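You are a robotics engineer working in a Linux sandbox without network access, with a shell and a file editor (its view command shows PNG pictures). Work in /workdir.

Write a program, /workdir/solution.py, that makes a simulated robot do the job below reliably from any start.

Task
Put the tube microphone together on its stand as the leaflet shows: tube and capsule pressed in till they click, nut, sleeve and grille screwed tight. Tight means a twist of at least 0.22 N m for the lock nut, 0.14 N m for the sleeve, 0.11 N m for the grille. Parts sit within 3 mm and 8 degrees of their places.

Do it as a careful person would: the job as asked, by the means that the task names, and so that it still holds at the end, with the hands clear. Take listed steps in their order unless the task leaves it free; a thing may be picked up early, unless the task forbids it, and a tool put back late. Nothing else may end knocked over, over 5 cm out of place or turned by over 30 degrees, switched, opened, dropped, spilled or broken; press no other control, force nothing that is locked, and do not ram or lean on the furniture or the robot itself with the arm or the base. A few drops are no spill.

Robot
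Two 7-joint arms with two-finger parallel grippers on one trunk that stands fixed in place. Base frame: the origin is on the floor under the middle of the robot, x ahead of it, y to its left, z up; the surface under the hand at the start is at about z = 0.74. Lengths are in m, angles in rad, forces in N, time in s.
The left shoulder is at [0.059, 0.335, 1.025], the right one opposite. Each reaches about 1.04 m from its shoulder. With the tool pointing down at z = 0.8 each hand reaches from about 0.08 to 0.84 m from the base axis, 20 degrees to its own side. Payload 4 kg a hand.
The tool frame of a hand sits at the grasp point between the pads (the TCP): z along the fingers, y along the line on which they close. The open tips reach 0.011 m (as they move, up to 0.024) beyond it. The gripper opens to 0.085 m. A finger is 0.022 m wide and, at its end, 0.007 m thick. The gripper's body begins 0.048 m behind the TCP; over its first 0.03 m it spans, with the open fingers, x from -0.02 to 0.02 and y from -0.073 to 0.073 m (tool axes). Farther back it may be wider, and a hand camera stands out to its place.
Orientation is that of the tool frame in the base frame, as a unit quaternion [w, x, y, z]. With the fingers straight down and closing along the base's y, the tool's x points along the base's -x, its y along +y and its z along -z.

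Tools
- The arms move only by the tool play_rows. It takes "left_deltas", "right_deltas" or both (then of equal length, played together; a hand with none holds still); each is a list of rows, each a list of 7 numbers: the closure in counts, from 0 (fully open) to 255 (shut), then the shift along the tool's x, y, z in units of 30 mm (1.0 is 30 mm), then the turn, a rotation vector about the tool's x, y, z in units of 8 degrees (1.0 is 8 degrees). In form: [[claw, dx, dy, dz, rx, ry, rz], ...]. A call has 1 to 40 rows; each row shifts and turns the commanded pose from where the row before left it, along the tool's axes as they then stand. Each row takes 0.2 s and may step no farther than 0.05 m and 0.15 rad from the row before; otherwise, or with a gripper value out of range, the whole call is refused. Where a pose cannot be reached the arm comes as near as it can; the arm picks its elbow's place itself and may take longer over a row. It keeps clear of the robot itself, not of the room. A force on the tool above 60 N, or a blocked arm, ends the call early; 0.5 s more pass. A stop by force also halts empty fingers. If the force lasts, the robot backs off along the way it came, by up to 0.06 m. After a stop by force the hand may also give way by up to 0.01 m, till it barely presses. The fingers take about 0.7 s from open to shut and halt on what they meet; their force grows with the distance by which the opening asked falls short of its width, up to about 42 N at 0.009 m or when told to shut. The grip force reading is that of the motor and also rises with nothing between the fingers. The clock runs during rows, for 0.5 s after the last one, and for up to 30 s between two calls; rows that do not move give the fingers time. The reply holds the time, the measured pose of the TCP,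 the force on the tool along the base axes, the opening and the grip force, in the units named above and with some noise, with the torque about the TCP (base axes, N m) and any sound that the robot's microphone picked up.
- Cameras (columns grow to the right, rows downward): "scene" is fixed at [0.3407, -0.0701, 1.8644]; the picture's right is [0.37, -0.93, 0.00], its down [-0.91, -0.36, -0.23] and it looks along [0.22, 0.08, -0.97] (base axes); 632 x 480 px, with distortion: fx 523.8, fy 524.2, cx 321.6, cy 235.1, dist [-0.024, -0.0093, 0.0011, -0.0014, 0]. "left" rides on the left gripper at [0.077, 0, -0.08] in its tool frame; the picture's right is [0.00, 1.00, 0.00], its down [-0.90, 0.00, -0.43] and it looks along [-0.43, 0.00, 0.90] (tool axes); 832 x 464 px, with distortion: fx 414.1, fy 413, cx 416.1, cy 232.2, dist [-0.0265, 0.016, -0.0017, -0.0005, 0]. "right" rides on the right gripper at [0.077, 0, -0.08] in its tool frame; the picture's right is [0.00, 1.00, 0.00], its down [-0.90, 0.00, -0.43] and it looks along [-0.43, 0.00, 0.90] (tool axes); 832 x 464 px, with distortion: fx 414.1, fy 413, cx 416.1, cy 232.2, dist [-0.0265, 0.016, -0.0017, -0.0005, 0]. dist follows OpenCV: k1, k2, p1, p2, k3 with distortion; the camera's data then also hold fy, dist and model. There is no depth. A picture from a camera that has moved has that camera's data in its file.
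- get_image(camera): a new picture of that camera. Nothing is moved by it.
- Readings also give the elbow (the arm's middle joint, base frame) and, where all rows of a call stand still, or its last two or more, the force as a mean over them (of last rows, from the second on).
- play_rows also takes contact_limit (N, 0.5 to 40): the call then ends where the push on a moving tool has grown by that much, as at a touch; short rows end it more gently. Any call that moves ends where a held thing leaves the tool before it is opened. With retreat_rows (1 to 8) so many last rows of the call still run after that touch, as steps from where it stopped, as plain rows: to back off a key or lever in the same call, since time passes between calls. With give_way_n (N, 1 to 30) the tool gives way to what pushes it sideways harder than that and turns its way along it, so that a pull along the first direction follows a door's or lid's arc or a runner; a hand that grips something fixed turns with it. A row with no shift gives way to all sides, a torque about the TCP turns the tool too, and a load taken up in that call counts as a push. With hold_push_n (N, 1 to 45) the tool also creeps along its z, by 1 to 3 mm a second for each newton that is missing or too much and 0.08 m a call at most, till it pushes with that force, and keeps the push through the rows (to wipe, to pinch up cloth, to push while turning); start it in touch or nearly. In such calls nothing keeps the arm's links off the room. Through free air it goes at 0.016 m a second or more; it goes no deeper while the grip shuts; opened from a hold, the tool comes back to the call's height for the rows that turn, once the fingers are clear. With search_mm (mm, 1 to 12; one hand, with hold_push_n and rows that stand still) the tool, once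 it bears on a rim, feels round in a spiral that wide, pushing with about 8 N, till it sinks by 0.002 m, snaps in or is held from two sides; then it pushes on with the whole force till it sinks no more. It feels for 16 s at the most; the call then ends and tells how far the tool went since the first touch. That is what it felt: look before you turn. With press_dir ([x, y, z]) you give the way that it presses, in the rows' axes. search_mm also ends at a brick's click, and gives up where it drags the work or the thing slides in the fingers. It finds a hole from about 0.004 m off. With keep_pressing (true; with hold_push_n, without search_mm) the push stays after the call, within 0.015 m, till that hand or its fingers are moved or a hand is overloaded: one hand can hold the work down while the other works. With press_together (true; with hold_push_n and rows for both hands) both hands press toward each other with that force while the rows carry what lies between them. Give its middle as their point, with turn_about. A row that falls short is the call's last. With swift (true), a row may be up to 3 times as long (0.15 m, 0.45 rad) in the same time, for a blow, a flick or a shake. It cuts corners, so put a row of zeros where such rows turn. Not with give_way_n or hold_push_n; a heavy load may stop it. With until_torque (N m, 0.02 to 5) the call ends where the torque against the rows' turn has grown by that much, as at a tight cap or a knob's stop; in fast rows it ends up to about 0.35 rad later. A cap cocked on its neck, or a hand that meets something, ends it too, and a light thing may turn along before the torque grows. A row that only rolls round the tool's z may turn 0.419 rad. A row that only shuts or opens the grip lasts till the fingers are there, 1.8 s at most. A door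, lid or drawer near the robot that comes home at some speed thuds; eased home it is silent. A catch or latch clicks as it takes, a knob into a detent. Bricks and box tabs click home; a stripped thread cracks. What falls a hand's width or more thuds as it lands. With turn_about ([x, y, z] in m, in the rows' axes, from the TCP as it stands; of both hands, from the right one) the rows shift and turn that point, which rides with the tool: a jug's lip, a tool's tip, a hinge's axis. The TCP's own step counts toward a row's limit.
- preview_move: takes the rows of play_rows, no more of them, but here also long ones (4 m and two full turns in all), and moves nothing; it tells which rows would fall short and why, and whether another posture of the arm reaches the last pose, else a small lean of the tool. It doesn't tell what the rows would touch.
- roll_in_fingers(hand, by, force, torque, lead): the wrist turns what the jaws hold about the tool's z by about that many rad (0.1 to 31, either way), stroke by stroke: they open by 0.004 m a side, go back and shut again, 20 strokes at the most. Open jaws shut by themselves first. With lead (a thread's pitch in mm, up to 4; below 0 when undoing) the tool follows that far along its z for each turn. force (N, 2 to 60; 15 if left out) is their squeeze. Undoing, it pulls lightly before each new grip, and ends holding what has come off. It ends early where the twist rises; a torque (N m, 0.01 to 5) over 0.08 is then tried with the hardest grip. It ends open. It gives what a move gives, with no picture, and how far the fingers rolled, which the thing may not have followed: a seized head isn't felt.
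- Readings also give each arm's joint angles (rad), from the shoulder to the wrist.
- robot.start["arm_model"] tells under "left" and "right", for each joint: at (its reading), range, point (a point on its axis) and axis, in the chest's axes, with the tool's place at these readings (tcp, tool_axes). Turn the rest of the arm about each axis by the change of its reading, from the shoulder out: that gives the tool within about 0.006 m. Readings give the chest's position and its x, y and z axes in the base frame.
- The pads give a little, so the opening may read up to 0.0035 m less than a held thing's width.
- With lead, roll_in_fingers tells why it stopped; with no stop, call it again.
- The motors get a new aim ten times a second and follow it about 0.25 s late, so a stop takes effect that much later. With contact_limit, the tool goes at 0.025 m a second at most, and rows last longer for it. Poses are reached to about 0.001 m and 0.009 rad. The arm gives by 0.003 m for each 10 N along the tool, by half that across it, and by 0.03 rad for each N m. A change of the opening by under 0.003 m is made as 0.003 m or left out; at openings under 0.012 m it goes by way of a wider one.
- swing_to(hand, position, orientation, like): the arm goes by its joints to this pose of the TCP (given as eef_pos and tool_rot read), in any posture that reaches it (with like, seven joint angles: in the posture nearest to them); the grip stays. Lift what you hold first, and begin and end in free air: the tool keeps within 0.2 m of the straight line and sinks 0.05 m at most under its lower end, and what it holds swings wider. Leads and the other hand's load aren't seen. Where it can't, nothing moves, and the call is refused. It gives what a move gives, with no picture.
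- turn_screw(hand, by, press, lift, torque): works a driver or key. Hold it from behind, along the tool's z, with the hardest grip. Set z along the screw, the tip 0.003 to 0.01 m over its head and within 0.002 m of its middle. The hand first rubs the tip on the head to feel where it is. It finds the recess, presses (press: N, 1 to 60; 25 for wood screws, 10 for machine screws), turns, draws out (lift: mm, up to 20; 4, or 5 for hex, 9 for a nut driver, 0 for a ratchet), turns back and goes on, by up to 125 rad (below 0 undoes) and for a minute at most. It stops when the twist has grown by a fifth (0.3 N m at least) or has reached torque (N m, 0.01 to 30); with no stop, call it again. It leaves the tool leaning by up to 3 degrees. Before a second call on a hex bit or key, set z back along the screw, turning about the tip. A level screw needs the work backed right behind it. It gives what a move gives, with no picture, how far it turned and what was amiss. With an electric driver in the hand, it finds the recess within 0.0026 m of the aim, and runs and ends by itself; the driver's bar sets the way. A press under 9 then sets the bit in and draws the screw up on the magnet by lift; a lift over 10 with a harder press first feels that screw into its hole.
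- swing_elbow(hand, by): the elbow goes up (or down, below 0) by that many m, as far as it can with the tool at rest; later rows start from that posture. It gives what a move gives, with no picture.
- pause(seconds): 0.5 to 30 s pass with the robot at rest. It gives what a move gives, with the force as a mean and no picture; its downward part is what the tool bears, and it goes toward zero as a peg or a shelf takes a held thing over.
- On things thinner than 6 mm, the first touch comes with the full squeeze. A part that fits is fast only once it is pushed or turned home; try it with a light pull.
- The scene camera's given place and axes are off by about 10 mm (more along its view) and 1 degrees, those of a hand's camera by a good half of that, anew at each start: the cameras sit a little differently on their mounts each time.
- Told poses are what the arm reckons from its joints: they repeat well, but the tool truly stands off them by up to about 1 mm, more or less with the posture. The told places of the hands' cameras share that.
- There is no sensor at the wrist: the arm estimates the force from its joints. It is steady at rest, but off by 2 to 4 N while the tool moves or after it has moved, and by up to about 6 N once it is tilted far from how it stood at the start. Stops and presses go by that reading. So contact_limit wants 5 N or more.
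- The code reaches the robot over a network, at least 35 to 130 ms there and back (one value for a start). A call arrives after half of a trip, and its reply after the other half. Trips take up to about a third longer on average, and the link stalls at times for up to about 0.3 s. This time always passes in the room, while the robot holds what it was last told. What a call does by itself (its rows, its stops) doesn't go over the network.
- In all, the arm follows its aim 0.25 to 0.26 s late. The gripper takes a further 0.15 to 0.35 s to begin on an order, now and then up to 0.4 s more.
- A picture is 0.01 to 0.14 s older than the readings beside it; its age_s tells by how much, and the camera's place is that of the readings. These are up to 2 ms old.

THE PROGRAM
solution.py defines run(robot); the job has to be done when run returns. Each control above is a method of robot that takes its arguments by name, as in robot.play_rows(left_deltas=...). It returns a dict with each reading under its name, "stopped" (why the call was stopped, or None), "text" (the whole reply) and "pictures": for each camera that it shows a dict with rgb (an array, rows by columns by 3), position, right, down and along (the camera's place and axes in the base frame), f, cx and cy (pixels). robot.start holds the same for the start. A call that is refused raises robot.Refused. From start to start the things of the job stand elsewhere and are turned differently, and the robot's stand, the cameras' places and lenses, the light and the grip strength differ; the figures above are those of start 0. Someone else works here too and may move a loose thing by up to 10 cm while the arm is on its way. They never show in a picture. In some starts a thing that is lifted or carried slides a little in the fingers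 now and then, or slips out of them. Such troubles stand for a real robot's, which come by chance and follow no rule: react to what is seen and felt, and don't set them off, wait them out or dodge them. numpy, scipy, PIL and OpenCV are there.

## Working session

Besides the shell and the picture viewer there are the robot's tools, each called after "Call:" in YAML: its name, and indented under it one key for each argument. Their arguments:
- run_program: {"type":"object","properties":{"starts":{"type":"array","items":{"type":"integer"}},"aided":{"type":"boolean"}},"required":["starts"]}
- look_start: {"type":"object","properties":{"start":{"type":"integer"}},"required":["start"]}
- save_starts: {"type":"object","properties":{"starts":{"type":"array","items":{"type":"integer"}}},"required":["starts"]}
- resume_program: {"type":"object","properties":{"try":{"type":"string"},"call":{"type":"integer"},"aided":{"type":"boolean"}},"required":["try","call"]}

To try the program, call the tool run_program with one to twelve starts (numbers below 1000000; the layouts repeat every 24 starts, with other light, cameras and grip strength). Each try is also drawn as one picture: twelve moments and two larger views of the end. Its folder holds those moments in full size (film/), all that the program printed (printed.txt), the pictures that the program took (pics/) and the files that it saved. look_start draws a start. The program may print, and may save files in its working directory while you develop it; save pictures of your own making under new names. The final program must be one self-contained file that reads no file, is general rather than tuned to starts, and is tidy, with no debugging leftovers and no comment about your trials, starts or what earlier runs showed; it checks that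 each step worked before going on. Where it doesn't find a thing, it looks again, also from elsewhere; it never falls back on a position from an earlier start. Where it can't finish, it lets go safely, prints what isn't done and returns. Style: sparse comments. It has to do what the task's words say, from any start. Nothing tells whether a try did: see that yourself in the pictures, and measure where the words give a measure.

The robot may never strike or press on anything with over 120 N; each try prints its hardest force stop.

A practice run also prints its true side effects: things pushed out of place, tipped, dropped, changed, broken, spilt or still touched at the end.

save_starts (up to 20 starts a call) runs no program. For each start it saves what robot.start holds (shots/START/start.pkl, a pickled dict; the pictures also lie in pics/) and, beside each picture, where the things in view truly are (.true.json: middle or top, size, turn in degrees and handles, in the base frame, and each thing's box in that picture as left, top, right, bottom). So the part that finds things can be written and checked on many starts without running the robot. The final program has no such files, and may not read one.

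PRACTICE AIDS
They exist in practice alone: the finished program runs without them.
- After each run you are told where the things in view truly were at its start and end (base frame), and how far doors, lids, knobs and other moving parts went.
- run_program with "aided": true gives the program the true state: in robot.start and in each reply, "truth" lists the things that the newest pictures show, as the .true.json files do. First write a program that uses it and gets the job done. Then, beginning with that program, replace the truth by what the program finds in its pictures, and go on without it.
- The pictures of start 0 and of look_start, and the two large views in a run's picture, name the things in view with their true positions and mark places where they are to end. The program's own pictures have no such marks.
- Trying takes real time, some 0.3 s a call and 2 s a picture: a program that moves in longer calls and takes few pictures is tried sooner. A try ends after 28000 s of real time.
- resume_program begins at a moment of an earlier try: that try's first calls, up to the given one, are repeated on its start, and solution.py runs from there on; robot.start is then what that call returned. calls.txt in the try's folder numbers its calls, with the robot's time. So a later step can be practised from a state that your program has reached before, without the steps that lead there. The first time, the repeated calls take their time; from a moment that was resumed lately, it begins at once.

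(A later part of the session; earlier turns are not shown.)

```bash
cd /workdir; cat src/60_job.py
```

```text
# ---------------------------------------------------------------- the job

class Thread:
    """Where a screwed part is gripped (mm), its turns, the push that keeps what is below from spinning, and its twist."""

    def __init__(self, low, bite, turns, push, twist):
        self.low, self.bite, self.turns, self.push, self.twist = low * MM, bite * MM, turns, push, twist


THREADS = {"nut": Thread(4, 8, 6, 5, 0.22), "sleeve": Thread(60, 10, 3, 18, 0.14), "grille": Thread(20, 10, 3, 17, 0.11)}
PLUGS = ("tube", "capsule")
ASIDES = (0, 0, 5, -5, 9, -9)
SIDE_VIEWS = {(0.09, 0.08, 0): 0, (0.06, 0.04, 0): 1, (0.09, 0.14, 0.04): 0.5}  # aside, back, down: cost
SQUEEZE, HOME = 12 * MM, 2.5 * MM
STIFFNESS = 1400  # N for each m by which the commanded pose lies beyond a firm stop
FAST, SLOW = 0.4, 0.05  # rad a row
STEPS = {"ring": "rubber ring on the spigot", "mount": "shock mount on the post", "nut": "lock nut screwed tight",
         "body": "body in the cup", "tube": "tube pressed in", "sleeve": "sleeve screwed tight",
         "capsule": "capsule pressed in", "grille": "grille screwed tight", "filter": "pop filter in its socket"}


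def orbit(local, angle):
    """The step that turns the tool about the z axis of the frame in which its pose is given."""
    change = inv(local) @ spin(Z, angle) @ local
    return np.r_[change[:3, 3], turn_of(change[:3, :3])]


class Job(Scout):
    def __init__(self, robot):
        super().__init__(robot)
        self.done, self.last_place = [], np.array([0.6, 0, TABLE])
        self.dislike, self.wound, self.reseated = collections.Counter(), 0, set()

    def assemble(self):
        self.explore()
        for name in PARTS:
            self.dislike.clear()
            for _ in range(9):
                try:
                    if self.work_on(name):
                        break
                except Trouble as trouble:
                    print(f"{name}: {trouble}; trying again")
                    self.recover()
            else:
                raise Trouble(f"the {name} could not be fitted")
            self.done.append(name)

    def work_on(self, name):
        """Takes the next step with a part; tells whether that finished it."""
        bench, holding = self.bench, [hand for hand in self.hands if hand.cargo]
        for lost in ("base", name):
            if lost in bench.missing:
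                self.find(lost, bench.poses[lost][:3, 3] if lost in bench.poses else self.last_place)
        if name in bench.fitted:
            home = self.inspect(self.nearest_hand(bench.seat(name)[:3, 3]), name)
        elif holding:
            home = self.place(holding[0])
        else:
            plan = self.approach(name)
            self.pick(name, plan)
            if not plan.place:
                self.put_down(plan.hand)
                return False
            home = self.place(plan.hand)
        if name in THREADS:
            self.screw(name)
        elif not home or name in PLUGS and not self.clicked():
            self.push_home(name)
        return True

    def recover(self):
        """Gets the hands free, with whatever they still hold put down."""
        for hand in self.hands:
            if hand.cargo and hand.holds(hand.grasp.width):
                hand.slide(raised(hand.pose, 0.03 + PARTS[hand.cargo].sinks * self.over_seat(hand)), contact_limit=15)
                with contextlib.suppress(Trouble):
                    self.put_down(hand)
                    continue
            if hand.cargo and not hand.holds(hand.grasp.width):
                self.lose(hand)
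            if not hand.cargo and hand.side not in self.parked:
                hand.grip(max(hand.asked, hand.width + 0.012 * hand.holds(hand.width)))
                hand.slide(backed(hand.pose, 0.05), contact_limit=15)

    def over_seat(self, hand):
        place = apply(inv(self.bench.seat(hand.cargo)) @ hand.pose, hand.held[:3, 3])
        return norm(place[:2]) < 0.012 and place[2] < PARTS[hand.cargo].sinks + 0.015

    def lose(self, hand):
        """The part has left the fingers: it may be on its seat, or anywhere."""
        if self.over_seat(hand):
            self.bench.fitted[hand.cargo] = inv(self.bench.poses["base"]) @ self.bench.seat(hand.cargo)
        else:
            self.bench.missing.add(hand.cargo)
        self.last_place = hand.pose[:3, 3]
        hand.let_go(hand.grasp.width + 0.008)

    # ------------------------------------------------------------ picking up

    def choose(self, name, earlier):
        dislike = self.dislike.copy()
        if earlier:
            dislike[earlier.hand.side, earlier.grasp.key] -= 0.5
        unsure = name in PLUGS and stands(self.bench.poses[name])  # its ends can be told apart only where it lies
        plan = Plan() if unsure else plan_transfer(self.hands, self.bench, name, dislike)
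        if plan.cost > 3.5:
            shift = plan_shift(self.hands, self.bench, name, dislike)
            plan = shift if shift.cost + 1.5 < plan.cost else plan
        if not np.isfinite(plan.cost):
            self.bench.missing.add(name)
            raise Trouble("no way to grip it")
        return plan

    def confirm(self, name, view, reach, anywhere=False):
        if not self.spot(name, view, reach, anywhere):
            self.bench.missing.add(name)
            raise Trouble("it is not where it was")

    def middle_of(self, name):
        return apply(self.bench.poses[name], PARTS[name].middle)

    def orient_tube(self):
        """Looks squarely at the side of the tube, where its two ends can be told apart."""
        middle, poses = self.middle_of("tube"), self.bench.poses
        views = self.views_of(self.nearest_hand(middle), middle, 0.17, (0, 15), ("tube",), across=poses["tube"][:3, 2])
        if views:
            self.confirm("tube", views[-1], 8 * MM, anywhere=True)
            poses["tube"] = tube_way_round(poses["tube"], views)
        return middle if norm(self.middle_of("tube") - middle) > 0.025 else self.middle_of("tube")

    def approach(self, name):
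        """Plans how to take a part, and plans again from a close look until the plan stands."""
        plan, oriented_at = None, np.zeros(3)
        for looks in range(5):
            if name == "tube" and norm(self.middle_of(name) - oriented_at) > 0.011:
                plan, oriented_at = None, self.orient_tube()
                continue
            earlier, plan = plan, self.choose(name, plan)
            hand, stand_off = plan.hand, backed(plan.pick.tool, STAND_OFF)
            hand.grip(plan.pick.opening)
            off, askew = apart(hand.pose, stand_off)
            if not earlier or off > 0.02 or askew > 0.2:
                self.go(hand, stand_off, plan.pick.posture)
            if earlier and (off < 0.05 and askew < 0.7 or looks > 2):
                return plan
            view = hand.picture()
            self.confirm(name, view, 8 * MM, anywhere=True)
            for other, pose in list(self.bench.poses.items()):
                if other not in (name, "base") and SHAPES[other].hull.at(pose).distance(self.middle_of(name)) < 0.07:
                    self.spot(other, view, 3 * MM)
        raise Trouble("it does not stay in one place")

    def pick(self, name, plan):
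        hand, poses, width = plan.hand, self.bench.poses, plan.grasp.width
        grasp = Grasp(inv(level(poses[name])) @ plan.pick.tool, width, 0, plan.grasp.key)
        hand.move(backed(plan.pick.tool, STAND_OFF / 2))
        self.confirm(name, hand.picture(), 3 * MM)
        tool = level(poses[name]) @ grasp.tool
        self.dislike[hand.side, grasp.key] += 1.5
        if hand.slide(tool, step=0.01, contact_limit=8):
            raise Trouble("the hand touched something on its way")
        hand.move(tool, within=0.8 * MM)
        hand.grip(width - (4 * MM if name == "ring" or grasp.key[0] == "ends" else SQUEEZE))
        if not hand.holds(width):
            hand.grip(plan.pick.opening)
            raise Trouble("the fingers did not shut on it")
        self.dislike[hand.side, grasp.key] -= 1.5
        hand.take(name, grasp, level(poses.pop(name)))
        if hand.slide(raised(hand.pose, 0.05), step=0.008, contact_limit=30):
            raise Trouble(f"it could not be lifted: {hand.reading['stopped']}")
        if not stands(hand.pose @ hand.held):
            self.glance(hand)

    def put_down(self, hand):
        name = hand.cargo
        move = rate_lays(hand, self.bench, name, hand.grasp, hand.pose[:3, 3])
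        if not np.isfinite(move.cost):
            raise Trouble("no place to put it down")
        self.go(hand, raised(move.tool, 0.05), move.posture)
        self.glance(hand)
        rest = move.tool @ inv(hand.grasp.tool)
        drop = apply(hand.pose @ hand.held, PARTS[name].middle)[2] - apply(rest, PARTS[name].middle)[2]
        self.lower(hand, raised(hand.pose, 0.003 - drop))
        self.bench.poses[name] = rest
        hand.let_go(move.opening)
        hand.move(backed(hand.pose, 0.05), within=5 * MM)

    # ------------------------------------------------------------ setting a part on its seat

    def place(self, hand):
        """Sets the held part on its seat and lets go; tells whether it is right down."""
        name, part = hand.cargo, PARTS[hand.cargo]
        for attempt in range(len(ASIDES) if name in KEYED else 3):
            move = cheapest(rate_places(hand, self.bench, name, hand.grasp, [self.bench.seat(name)],
                                        KEYED.get(name, ROUND), part.sinks + RISE))
            if not np.isfinite(move.cost):
                raise Trouble("the hand cannot bring it to its seat")
            tool = self.line_up(hand, move, attempt > 0)
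            if tool is None:
                hand.move(raised(hand.pose, 0.04), within=5 * MM)
                self.find("base", self.bench.poses["base"][:3, 3])
            elif self.feel_in(hand, tool, attempt):
                break
            else:
                hand.move(raised(tool, part.sinks + RISE), within=5 * MM)
        else:
            self.dislike[hand.side, hand.grasp.key] += 1
            raise Trouble("it does not go onto its seat")
        if name in PLUGS and not self.clicked() or name == "filter":
            self.press(hand, tool, 25 if name in PLUGS else 20)
        if not hand.holds(hand.grasp.width):
            raise Trouble("it has left the fingers")
        self.bench.fitted[name] = inv(self.bench.poses["base"]) @ self.bench.seat(name)
        hand.let_go(move.opening)
        hand.move(backed(hand.pose, 0.05), within=5 * MM)
        self.wound = 0
        return self.inspect(hand, name, hand.picture(), part.proud if name in THREADS else HOME)

    def line_up(self, hand, move, doubt):
        """Brings the held part just over its seat; gives the tool's pose with it seated, or None if the base is gone."""
        name, part, views = hand.cargo, PARTS[hand.cargo], []
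        aside = self.side_view(hand, raised(move.tool, part.sinks + RISE))
        if np.isfinite(aside.cost):
            self.go(hand, aside.tool, aside.posture)
            views.append(self.glance(hand))
            if not self.sight_base(views, name):
                return None
        hover = raised(self.seating(hand, move.tool), part.sinks + RISE)
        self.go(hand, hover, move.posture)
        for height in (part.sinks + 0.012, part.sinks + 0.003):
            views.append(self.glance(hand, doubt))
            if not self.sight_base(views, name):
                return None
            tool = self.seating(hand, move.tool)
            hand.move(raised(tool, height), step=0.012, within=0.8 * MM)
        return tool

    def side_view(self, hand, hover):
        """A Move beside the pose over the seat, from where the camera sees the base past the held part."""
        tools = np.array([raised(hover, -down) @ frame((0, side * y, -back)) for y, back, down in SIDE_VIEWS for side in (1, -1)])
        paths, obstacles = np.stack([tools, (tools + hover) / 2, np.broadcast_to(hover, tools.shape)], 1), self.obstacles(hand)
        cost, postures = hand.rate(paths, obstacles)
        cost += np.where(hand.gap(np.nan_to_num(postures), obstacles) > 0.02, np.repeat([*SIDE_VIEWS.values()], 2), np.inf)
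        foot = np.r_[self.bench.seat(hand.cargo)[:2, 3], TABLE + 0.04]
        sights = np.array([apply(inv(tool @ CAMERA), foot) for tool in tools])
        cost += 1.5 * (np.abs(sights[:, :2]) > sights[:, 2:] * (0.9, 0.5)).any(1)
        return cheapest(Move(c, tool, hand.width, q) for c, tool, q in zip(cost, tools, postures))

    def seating(self, hand, near):
        """The tool pose, near a given one, at which the held part is on its seat."""
        seat = self.bench.seat(hand.cargo)
        angle = heading((inv(seat) @ near @ hand.held)[:3, 0])
        angle = min(KEYED.get(hand.cargo, [angle]), key=lambda option: abs(wrapped(option - angle)))
        return seat @ spin(Z, angle) @ inv(hand.held)

    def lower(self, hand, tool, limit=6):
        """Down until the held part bears on something; gives how far above the pose the tool then is."""
        hand.slide(raised(tool, -0.006), step=0.0015, contact_limit=limit)
        return hand.pose[2, 3] - tool[2, 3]

    def feel_in(self, hand, tool, attempt):
        """Lowers the held part and feels for its seat; tells whether it went in."""
        name, part = hand.cargo, PARTS[hand.cargo]
        hand.sounds = hand.other.sounds = ""

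        def proud(slack=0):
            return hand.pose[2, 3] - tool[2, 3] > part.proud + slack and hand.holds(hand.grasp.width)

        if name == "filter" and ASIDES[attempt]:  # its foot is hardest to place by sight along the fingers
            tool = shifted(tool, unit(tool[:3, 2] * (1, 1, 0)) * ASIDES[attempt] * MM)
            hand.move(raised(tool, part.sinks + 0.003), within=0.8 * MM)
        self.lower(hand, tool)
        if proud():
            self.glance(hand, name == "mount")
            tool = raised(tool, self.seating(hand, tool)[2, 3] - tool[2, 3])
        if proud() and name == "mount":  # a harder push on its eye would only tip it in the fingers
            return False
        if proud():
            self.lower(hand, tool, 9)
        if not proud():
            return True
        felt = hand.play([np.zeros(6)] * 3, hold_push_n=9, press_dir=(-hand.pose[2, :3]).tolist(), search_mm=4)["stopped"]
        return not proud(1.5 * MM * ("two sides" in (felt or "")))

    def inspect(self, hand, name, view=None, home=HOME):
        """Makes sure by sight that a part is on its seat, and tells whether it is right down; looks again if in doubt."""
        bench = self.bench
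        if view and self.accept(name, self.sight_seated(name, [view], False), home):
            return True
        views = self.views_of(hand, apply(bench.seat(name), PARTS[name].middle), 0.2, (45, 45), (name,))
        if not views or not self.sight_base(views[:1], name):
            bench.missing.add("base")
            raise Trouble("the base is not where it was")
        sightings = [self.sight_seated(name, views, askew) for askew in (False, True)]
        for proud in (home, PARTS[name].proud):
            if any(self.accept(name, sighting, proud) for sighting in sightings):
                return proud == home
        del bench.fitted[name]
        self.last_place, sighting = bench.seat(name)[:3, 3], best_of(sightings)
        if sighting.credible:
            bench.poses[name] = sighting.pose
        else:
            bench.missing.add(name)
        raise Trouble("it is not on its seat")

    def accept(self, name, sighting, proud):
        """If a sighting shows a part on its seat, notes how it sits there."""
        seat = self.bench.seat(name)
        off = inv(seat) @ sighting.pose
        askew = norm(turn_of(off[:3, :3])[:3 if name in KEYED else 2])
        if not sighting.credible or norm(off[:2, 3]) > 3 * MM or off[2, 3] > proud or askew > 5 * DEG:
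            return False
        play = frame(off[:3, 3] * ((1, 1, 0) if name in ("mount", "body") else (0, 0, name in (*THREADS, "filter"))))
        self.bench.fitted[name] = inv(self.bench.poses["base"]) @ seat @ play @ spin(Z, heading(off[:3, 0]) * (name == "mount"))
        return True

    # ------------------------------------------------------------ pressing and screwing

    def clicked(self):
        return any(sound in self.hands[0].sounds for sound in ("snap", "click"))

    def press(self, hand, tool, *forces):
        """Pushes straight down to a pose's height with each of the forces in turn until it clicks, and eases off."""
        at_rest = hand.read("wrist_force")[2]
        for force in forces:
            more = max(force - hand.read("wrist_force")[2] + at_rest, 2)
            hand.sink(max(hand.pose[2, 3] - tool[2, 3], 0) + more / STIFFNESS, min(more + 6, 40))
            if self.clicked():
                break
        hand.slide(hand.pose, step=0.006)

    def push_home(self, name):
        """Pushes on a seated part with the shut fingers; if that doesn't bring it down, it is to be taken off again."""
        bench, plan = self.bench, plan_push(self.hands, self.bench, name)
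        if not np.isfinite(plan.cost):
            raise Trouble("no hand can push on it")
        hand, local = plan.hand, inv(bench.seat(name)) @ plan.pick.tool
        proud = bench.pose(name)[2, 3] - bench.seat(name)[2, 3]
        self.go(hand, raised(plan.pick.tool, 0.05), plan.pick.posture)
        self.sight_base([hand.picture()], name)
        hand.grip(0)
        tool = bench.seat(name) @ local
        hand.move(raised(tool, proud + 0.008), within=0.8 * MM)
        self.lower(hand, tool)
        if name not in PLUGS:
            self.press(hand, tool, 25)
        elif not self.clicked():
            self.press(hand, tool, 30, 44, 54)
        hand.move(raised(tool, 0.05), within=5 * MM)
        hand.grip(0.05)
        silent = name in PLUGS and not self.clicked()
        if not self.inspect(hand, name, hand.picture()) or silent and name not in self.reseated:
            self.reseated.add(name)
            bench.poses[name] = bench.pose(name)
            del bench.fitted[name]
            raise Trouble("it does not go home")
        if silent:
            print(f"the {name} is pressed fully home, but no click was heard")

    def screw(self, name):
        """Runs a part down its thread and tightens it."""
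        thread = THREADS[name]
        plan = plan_strokes(self.hands, self.bench, name, thread.low, thread.bite)
        if not np.isfinite(plan.cost):
            raise Trouble("no hand can turn it")
        hand = plan.hand
        hand.grip(plan.pick.opening)
        self.go(hand, backed(plan.pick.tool, 0.05), plan.pick.posture)
        if not self.sight_base([hand.picture()], None):
            self.bench.missing.add("base")
            raise Trouble("the base is not where it was")
        start = self.bench.seat(name) @ plan.grasp.tool
        if hand.slide(start, step=0.01, contact_limit=8):
            raise Trouble("the hand touched something on its way")
        while (left := thread.turns * 2 * np.pi - 0.6 - self.wound) > 0.3:
            self.wound += max(self.stroke(plan, start, left, FAST, thread.push, 0.6)[0], 0.3)
        tight = self.tighten(plan, start, thread)
        hand.move(backed(start, 0.05), within=5 * MM)
        if not self.inspect(hand, name, hand.picture()):
            self.wound = 0
            raise Trouble("it has not gone down its thread")
        if not tight:
            raise Trouble("it does not get tight")

    def tighten(self, plan, start, thread):
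        """Turns slowly until more than the twist asked for has stopped the hand twice running, then a little more."""
        stalled = False
        for attempt in range(15):
            push, before = thread.push + 2.5 * (attempt // 5), stalled
            stalled = self.stroke(plan, start, 0.5 if before else 1.35, SLOW, push, max(thread.twist + 0.04, 0.17))[1]
            if stalled and before:
                self.stroke(plan, start, 0.3, SLOW, push, 0.7)
                return True
        return False

    def stroke(self, plan, start, most, speed, push, twist):
        """Grips, turns while pushing down, lets go and turns back. Gives the angle, and whether the twist ended it."""
        hand, local, width = plan.hand, plan.grasp.tool, plan.grasp.width
        fastest, still = 0.14 if plan.grasp.key else FAST, [np.zeros(6)]
        speed = min(speed, fastest)
        angle = min(most, plan.place, 31 / (1 / speed + 1 / fastest))

        def arc(by, step):
            rows = int(abs(by) / step) + 1
            return [orbit(local, by / rows)] * rows

        hand.move(start, within=0.8 * MM)
        forth, back = still * 6 + arc(-angle, speed), still + arc(angle, fastest)
        stopped = hand.play(forth + back, [width - SQUEEZE] * len(forth) + [plan.pick.opening] * len(back),
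                            hold_push_n=push, press_dir=(-start[2, :3]).tolist(), until_torque=twist)["stopped"]
        if not stopped:
            return angle, False
        gripping = hand.holds(width)
        turned = (0.5 - heading((local @ inv(start) @ hand.pose @ inv(local))[:3, 0])) % (2 * np.pi) - 0.5
        hand.grip(plan.pick.opening)
        if turned > 0.2:
            hand.play(arc(turned, fastest))
        return turned if gripping else angle, gripping and "torque" in stopped

    def finish(self):
        """Leaves the hands empty and clear."""
        self.recover()
        for hand in self.hands:
            if hand.cargo:
                hand.slide(raised(hand.pose, TABLE - hand.pose[2, 3]), step=0.01, contact_limit=6)
                hand.let_go(hand.grasp.width + 0.012)
                hand.slide(backed(hand.pose, 0.05), contact_limit=10)
            with contextlib.suppress(Trouble):
                self.park(hand)


def run(robot):
    job = Job(robot)
    try:
        job.assemble()
    except (Trouble, ArithmeticError, LookupError, ValueError) as trouble:
        print(f"Stopped: {trouble}")
    with contextlib.suppress(Trouble):
        job.finish()
    left = [step for name, step in STEPS.items() if name not in job.done]
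    print("Not done: " + "; ".join(left) if left else "The microphone is assembled.")
```

View /workdir/runs/032_start251/film.png

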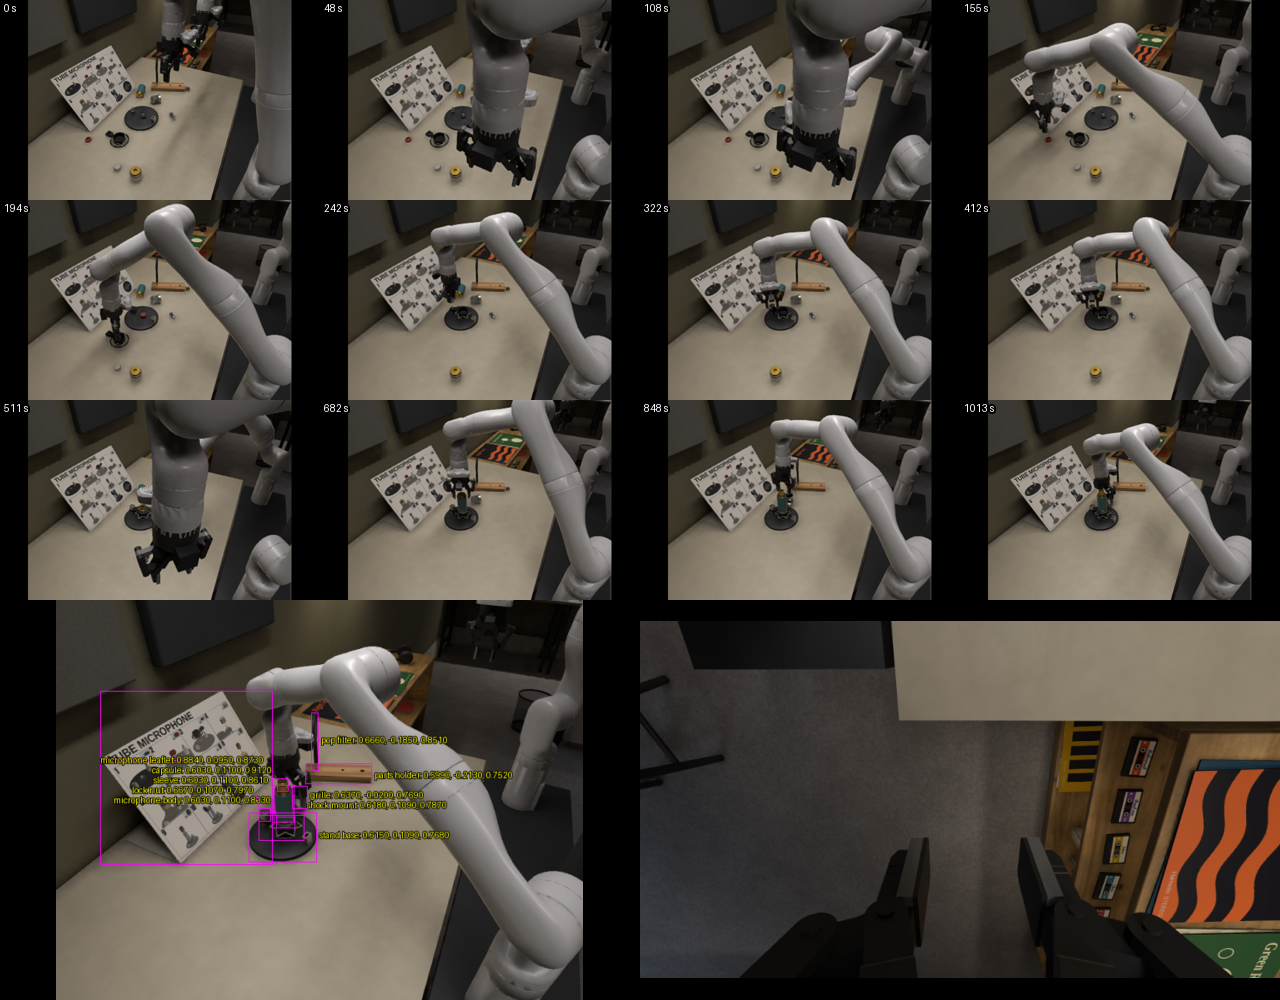

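```bash
cd /workdir; awk '/== grille/{f=1} f' runs/032_start251/log.txt | cut -c1-230 | head -120
```

```text
  == grille real 828s
  plan grille 0.9 left (90, 0) direct open 70 0s
#276 play_rows 1 rows claw 45 sum [0. 0. 0. 0. 0. 0.] t=810.1 pos=[0.6016, 0.1114, 1.002] F=[-0.8, 0.3, 1.2] T=[-0.03, -0.19, -0.12] w=0.07 g=0.1
#277 swing_to left t=814.0 pos=[0.6037, -0.0505, 0.8494] F=[-1.6, 0.5, 0.8] T=[-0.14, -0.2, 0.14] w=0.07 g=0.0
#278 get_image left
  hunt grille [588.8 -64.2 762.8] z=[0.739 0.673 0.   ] hx=-136.7 sup 0.54 col 0.93
  spot grille [588.9 -64.2 763. ] z=[ 0.738  0.675 -0.   ] hx=40.9 moved [-0.9 -0.1 -0.2] 0.5 sup 0.52 col 0.93 [0.52, 0.2]
  plan grille 0.4 left (90, 0) direct open 70 0s
#279 play_rows 3 rows claw 45 sum [-0.02 -0.01  1.34  0.    0.    0.07] contact_limit=10 t=818.2 pos=[0.6032, -0.0502, 0.8091] F=[-1.6, -0.1, -0.5] T=[-0.01, -0.17, 0.05] w=0.07 g=0.0
#280 get_image left
  spot grille [588.6 -64.4 762.9] z=[ 0.74   0.673 -0.   ] hx=39.9 moved [-0.3 -0.2 -0.1] 0.1 sup 0.51 col 0.82 [0.51]
#281 play_rows 5 rows claw 45 sum [-0.01  0.    1.34  0.    0.    0.02] contact_limit=8 t=820.6 pos=[0.6031, -0.0504, 0.769] F=[-1.4, 0.2, 0.3] T=[-0.14, -0.38, -0.01] w=0.07 g=0.0
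#282 play_rows 1 rows claw 153 sum [0. 0. 0. 0. 0. 0.] t=822.0 pos=[0.6031, -0.0503, 0.7692] F=[-1.8, 0.5, 0.7] T=[-0.15, -0.39, 0.0] w=0.0455 g=49.0
#283 play_rows 7 rows claw 153 sum [ 0.   -0.01 -1.66  0.01 -0.01 -0.02] contact_limit=30 t=823.7 pos=[0.603, -0.051, 0.7999] F=[-1.4, 0.3, 0.8] T=[-0.17, -0.28, -0.04] w=0.034 g=0.0 | ['stopped in row 5 (left hand): the held thin
  RECOVER it could not be lifted: stopped in row 5 (left hand): the held thing left the tool; the commanded pose is now the measured one
#284 play_rows 1 rows claw 93 sum [0. 0. 0. 0. 0. 0.] t=824.9 pos=[0.6029, -0.051, 0.7998] F=[-1.2, 0.1, 0.9] T=[-0.11, -0.24, -0.06] w=0.0541 g=0.1
#285 play_rows 3 rows claw 93 sum [-0.   -0.   -1.66  0.    0.    0.  ] contact_limit=15 t=827.5 pos=[0.603, -0.0513, 0.8499] F=[-0.5, 0.9, 0.7] T=[-0.16, -0.24, -0.05] w=0.0541 g=0.1
#286 pause seconds=0.5 t=828.5
  == grille real 841s
#287 swing_to left t=830.3 pos=[0.6059, -0.0103, 0.994] F=[-0.2, 0.4, 1.3] T=[-0.2, 0.01, -0.05] w=0.0541 g=0.1
#288 get_image left
#289 swing_to left t=841.1 pos=[0.5665, -0.0332, 0.9936] F=[-0.2, 0.4, 0.1] T=[-0.09, -0.07, -0.03] w=0.0541 g=0.0
#290 get_image left
  hunt grille [639.2  45.6 740. ] z=[ 0. -0.  1.] hx=0.0 sup 0.16 col 0.96
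#291 swing_to left t=848.5 pos=[0.6401, 0.0296, 0.869] F=[-1.0, 0.8, 0.8] T=[-0.31, -0.25, -0.04] w=0.0541 g=0.1
#292 get_image left
#293 swing_to left t=850.7 pos=[0.6256, 0.027, 0.9134] F=[-1.4, 1.3, -0.5] T=[-0.17, -0.19, -0.09] w=0.0541 g=0.0
#294 swing_to left t=852.5 pos=[0.6129, 0.0233, 0.909] F=[-0.9, 1.5, 0.6] T=[-0.25, -0.18, -0.02] w=0.0541 g=0.0
#295 swing_to left t=854.2 pos=[0.6001, 0.0204, 0.9042] F=[0.2, 1.5, 1.3] T=[-0.2, -0.02, 0.04] w=0.0541 g=0.0
#296 swing_to left t=856.2 pos=[0.5855, 0.0161, 0.848] F=[0.3, 1.6, 0.6] T=[-0.16, -0.04, 0.1] w=0.0541 g=0.1
#297 get_image left
  hunt grille [609.3  42.5 740. ] z=[0. 0. 1.] hx=0.0 sup 0.10 col 0.85
  plan grille 2.6 left (-20, 1) direct open 70 1s
#298 play_rows 1 rows claw 45 sum [0. 0. 0. 0. 0. 0.] t=861.3 pos=[0.5856, 0.0162, 0.8483] F=[0.3, 1.9, 0.9] T=[-0.22, 0.0, 0.08] w=0.07 g=0.0
#299 swing_to left t=864.4 pos=[0.594, 0.0166, 0.8524] F=[1.0, 0.7, 1.0] T=[-0.23, 0.1, 0.13] w=0.07 g=0.1
#300 swing_to left t=867.5 pos=[0.6021, 0.0149, 0.8572] F=[-1.0, 0.3, 0.7] T=[-0.16, -0.21, -0.05] w=0.07 g=0.0
#301 get_image left
  hunt grille [667.6  -2.9 763. ] z=[-0.929 -0.369  0.   ] hx=22.3 sup 0.15 col 0.43 NO
  spot grille [612.6  39.7 740. ] z=[0. 0. 1.] hx=-0.0 moved [ 3.3 -2.7 -0. ] 0.0 sup 0.06 col 0.74 NO [0.06]
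  RECOVER it is not where it was
#302 play_rows 3 rows claw 45 sum [ 0.   -0.   -1.68 -0.01 -0.01  0.03] contact_limit=15 t=871.8 pos=[0.5971, -0.0018, 0.9043] F=[0.0, 1.2, -1.1] T=[-0.09, -0.05, 0.02] w=0.07 g=0.0
#303 pause seconds=0.5 t=872.9
  == grille real 874s
#304 swing_to left t=875.2 pos=[0.6096, 0.0117, 0.9955] F=[-1.9, 1.2, 1.0] T=[-0.13, -0.26, 0.01] w=0.07 g=0.1
#305 get_image left
#306 swing_to left t=886.0 pos=[0.5762, 0.0666, 0.9935] F=[0.0, 2.2, 0.9] T=[-0.3, -0.14, -0.06] w=0.07 g=0.0
#307 get_image left
  hunt grille [638.1 -20.3 740. ] z=[ 0. -0.  1.] hx=-0.0 sup 0.21 col 0.66
#308 swing_to left t=892.7 pos=[0.5713, -0.0582, 0.8339] F=[0.1, 2.5, 0.7] T=[-0.35, 0.0, -0.07] w=0.07 g=0.1
#309 get_image left
#310 swing_to left t=902.8 pos=[0.5902, -0.0264, 0.8578] F=[0.5, 0.7, 2.5] T=[-0.12, 0.11, -0.04] w=0.07 g=0.0
#311 get_image left
  hunt grille [638.1 -19.9 740. ] z=[-0.  0.  1.] hx=0.0 sup 0.20 col 0.59
  plan grille 0.8 left (10, 0) direct open 70 0s
#312 swing_to left t=908.5 pos=[0.635, -0.0045, 0.8512] F=[-1.3, -0.1, -0.1] T=[-0.05, -0.18, 0.05] w=0.07 g=0.1
#313 get_image left
  hunt grille [624.1   2.4 763. ] z=[ 0.591 -0.806  0.   ] hx=126.1 sup 0.08 col 0.33 NO
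  spot grille [635.5 -15.8 740. ] z=[-0. -0.  1.] hx=0.0 moved [-2.6  4.1 -0. ] 0.0 sup 0.27 col 0.15 NO [0.27]
  RECOVER it is not where it was
#314 play_rows 3 rows claw 45 sum [ 0.01 -0.01 -1.68 -0.01  0.01  0.01] contact_limit=15 t=912.5 pos=[0.6333, 0.0035, 0.9012] F=[-0.1, 0.2, 1.1] T=[0.01, -0.01, 0.07] w=0.07 g=0.1
#315 pause seconds=0.5 t=913.6
  == grille real 904s
#316 swing_to left t=915.1 pos=[0.6047, -0.0421, 0.9948] F=[0.0, -0.4, 1.1] T=[0.06, -0.07, 0.0] w=0.07 g=0.1
#317 get_image left
#318 swing_to left t=925.4 pos=[0.5808, -0.0206, 0.9911] F=[-1.0, 1.3, -0.2] T=[-0.24, -0.22, -0.14] w=0.07 g=0.0
#319 get_image left
  hunt filter False sup 0.00 col 0.00 NO
  hunt grille [647.9 -28.3 740. ] z=[ 0. -0.  1.] hx=-0.0 sup 0.20 col 0.57
#320 swing_to left t=933.1 pos=[0.4203, 0.4212, 1.0405] F=[-1.2, -0.7, 2.1] T=[0.05, -0.24, 0.06] w=0.07 g=0.0
#321 get_image left
#322 swing_to left t=936.2 pos=[0.6408, 0.4208, 1.0401] F=[-2.8, -0.1, 2.1] T=[-0.07, -0.49, 0.1] w=0.07 g=0.0
#323 get_image left
#324 swing_to left t=951.2 pos=[0.6219, 0.1623, 1.028] F=[-0.8, 0.4, 1.1] T=[-0.07, -0.18, -0.24] w=0.07 g=0.0
#325 swing_to left t=953.1 pos=[0.6203, 0.141, 1.0403] F=[-0.7, 1.7, 1.6] T=[-0.21, -0.17, -0.03] w=0.07 g=0.0
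#326 get_image left
#327 swing_to left t=956.6 pos=[0.2705, 0.5208, 1.1001] F=[-0.2, 0.1, 1.1] T=[0.1, -0.06, 0.0] w=0.07 g=0.0
#328 swing_to right t=963.7 pos=[0.4191, 0.0497, 1.0446] F=[-0.6, 0.6, 1.6] T=[0.04, -0.13, 0.24] w=0.038 g=0.0
#329 swing_to right t=964.8 pos=[0.3995, 0.0806, 1.0399] F=[1.2, 2.1, 2.9] T=[-0.29, 0.12, 0.14] w=0.038 g=0.0
#330 get_image right
#331 swing_to right t=969.0 pos=[0.4191, -0.2193, 1.0397] F=[-0.6, 1.4, 2.4] T=[-0.25, -0.15, 0.26] w=0.038 g=0.1
#332 get_image right
#333 swing_to right t=972.1 pos=[0.6393, -0.1992, 1.0395] F=[-1.5, 2.0, 2.7] T=[-0.28, -0.18, 0.27] w=0.038 g=0.2
#334 get_image right
  hunt filter [ 666.4 -187.4  744.3] z=[0.014 0.016 1.   ] hx=23.1 sup 0.34 col 0.61
  hunt grille [637.4 -22.3 740. ] z=[ 0. -0.  1.] hx=-0.0 sup 0.19 col 0.73
#335 swing_to right t=980.0 pos=[0.6303, -0.1058, 0.9783] F=[0.6, 0.9, 1.7] T=[-0.1, 0.04, 0.21] w=0.038 g=0.0
#336 swing_to right t=981.9 pos=[0.6218, -0.0133, 0.8679] F=[-1.2, 0.4, 1.8] T=[-0.04, -0.2, 0.2] w=0.038 g=0.0
#337 get_image right
#338 swing_to right t=985.3 pos=[0.6015, -0.0335, 0.8573] F=[0.2, 2.2, 2.2] T=[-0.19, 0.12, -0.02] w=0.038 g=0.1
#339 swing_to right t=988.8 pos=[0.5826, -0.054, 0.8477] F=[0.0, 2.8, 0.9] T=[-0.22, -0.04, -0.04] w=0.038 g=0.0
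#340 get_image right
  hunt grille [666.5 -42.2 763. ] z=[-0.777  0.63   0.   ] hx=-39.3 sup 0.14 col 0.51 NO
  plan grille 1.0 left (-10, 0) direct open 70 0s
#341 swing_to right t=994.5 pos=[0.4945, -0.1833, 0.9175] F=[1.4, 1.7, 2.2] T=[-0.13, 0.2, -0.07] w=0.038 g=0.1
#342 swing_to right t=998.9 pos=[0.2819, -0.5311, 1.0756] F=[-0.8, 2.1, 1.1] T=[-0.31, -0.13, 0.25] w=0.038 g=0.1
#343 swing_to right t=1000.3 pos=[0.2692, -0.5197, 1.0995] F=[0.2, 1.8, 2.0] T=[-0.34, 0.03, 0.01] w=0.038 g=0.0
#344 swing_to left t=1004.0 pos=[0.5275, 0.1229, 0.9699] F=[-0.4, 1.5, 0.8] T=[-0.27, -0.08, 0.12] w=0.07 g=0.0
#345 swing_to left t=1005.6 pos=[0.6065, 0.0013, 0.9155] F=[0.3, -1.7, 1.7] T=[0.13, -0.03, 0.07] w=0.07 g=0.1
#346 swing_to left t=1006.9 pos=[0.6271, -0.0325, 0.8504] F=[0.6, 2.6, 1.3] T=[-0.4, -0.02, -0.02] w=0.07 g=0.1
#347 get_image left
  hunt grille [639.8 -35.1 763. ] z=[-0.622 -0.783  0.   ] hx=52.2 sup 0.06 col 0.72 NO
  spot grille [644.3 -15.5 739.9] z=[ 0. -0.  1.] hx=-0.0 moved [ 6.9  6.8 -0. ] 0.0 sup 0.16 col 0.55 [0.16]
  plan grille 0.6 left (10, 0) direct open 70 0s
#348 swing_to left t=1010.7 pos=[0.6489, -0.0, 0.851] F=[-1.6, -0.5, 0.5] T=[-0.06, -0.36, -0.18] w=0.07 g=0.1
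#349 play_rows 2 rows claw 45 sum [0.   0.   1.33 0.   0.   0.  ] contact_limit=10 t=1012.9 pos=[0.6468, -0.0067, 0.8112] F=[-0.6, -0.9, 0.7] T=[0.14, -0.12, 0.04] w=0.07 g=0.0
#350 get_image left
  spot grille [641.2 -12.7 740. ] z=[ 0. -0.  1.] hx=-0.0 moved [-3.1  2.8  0. ] 0.0 sup 0.11 col 0.22 NO [0.11]
  RECOVER it is not where it was
  ABORTED
```

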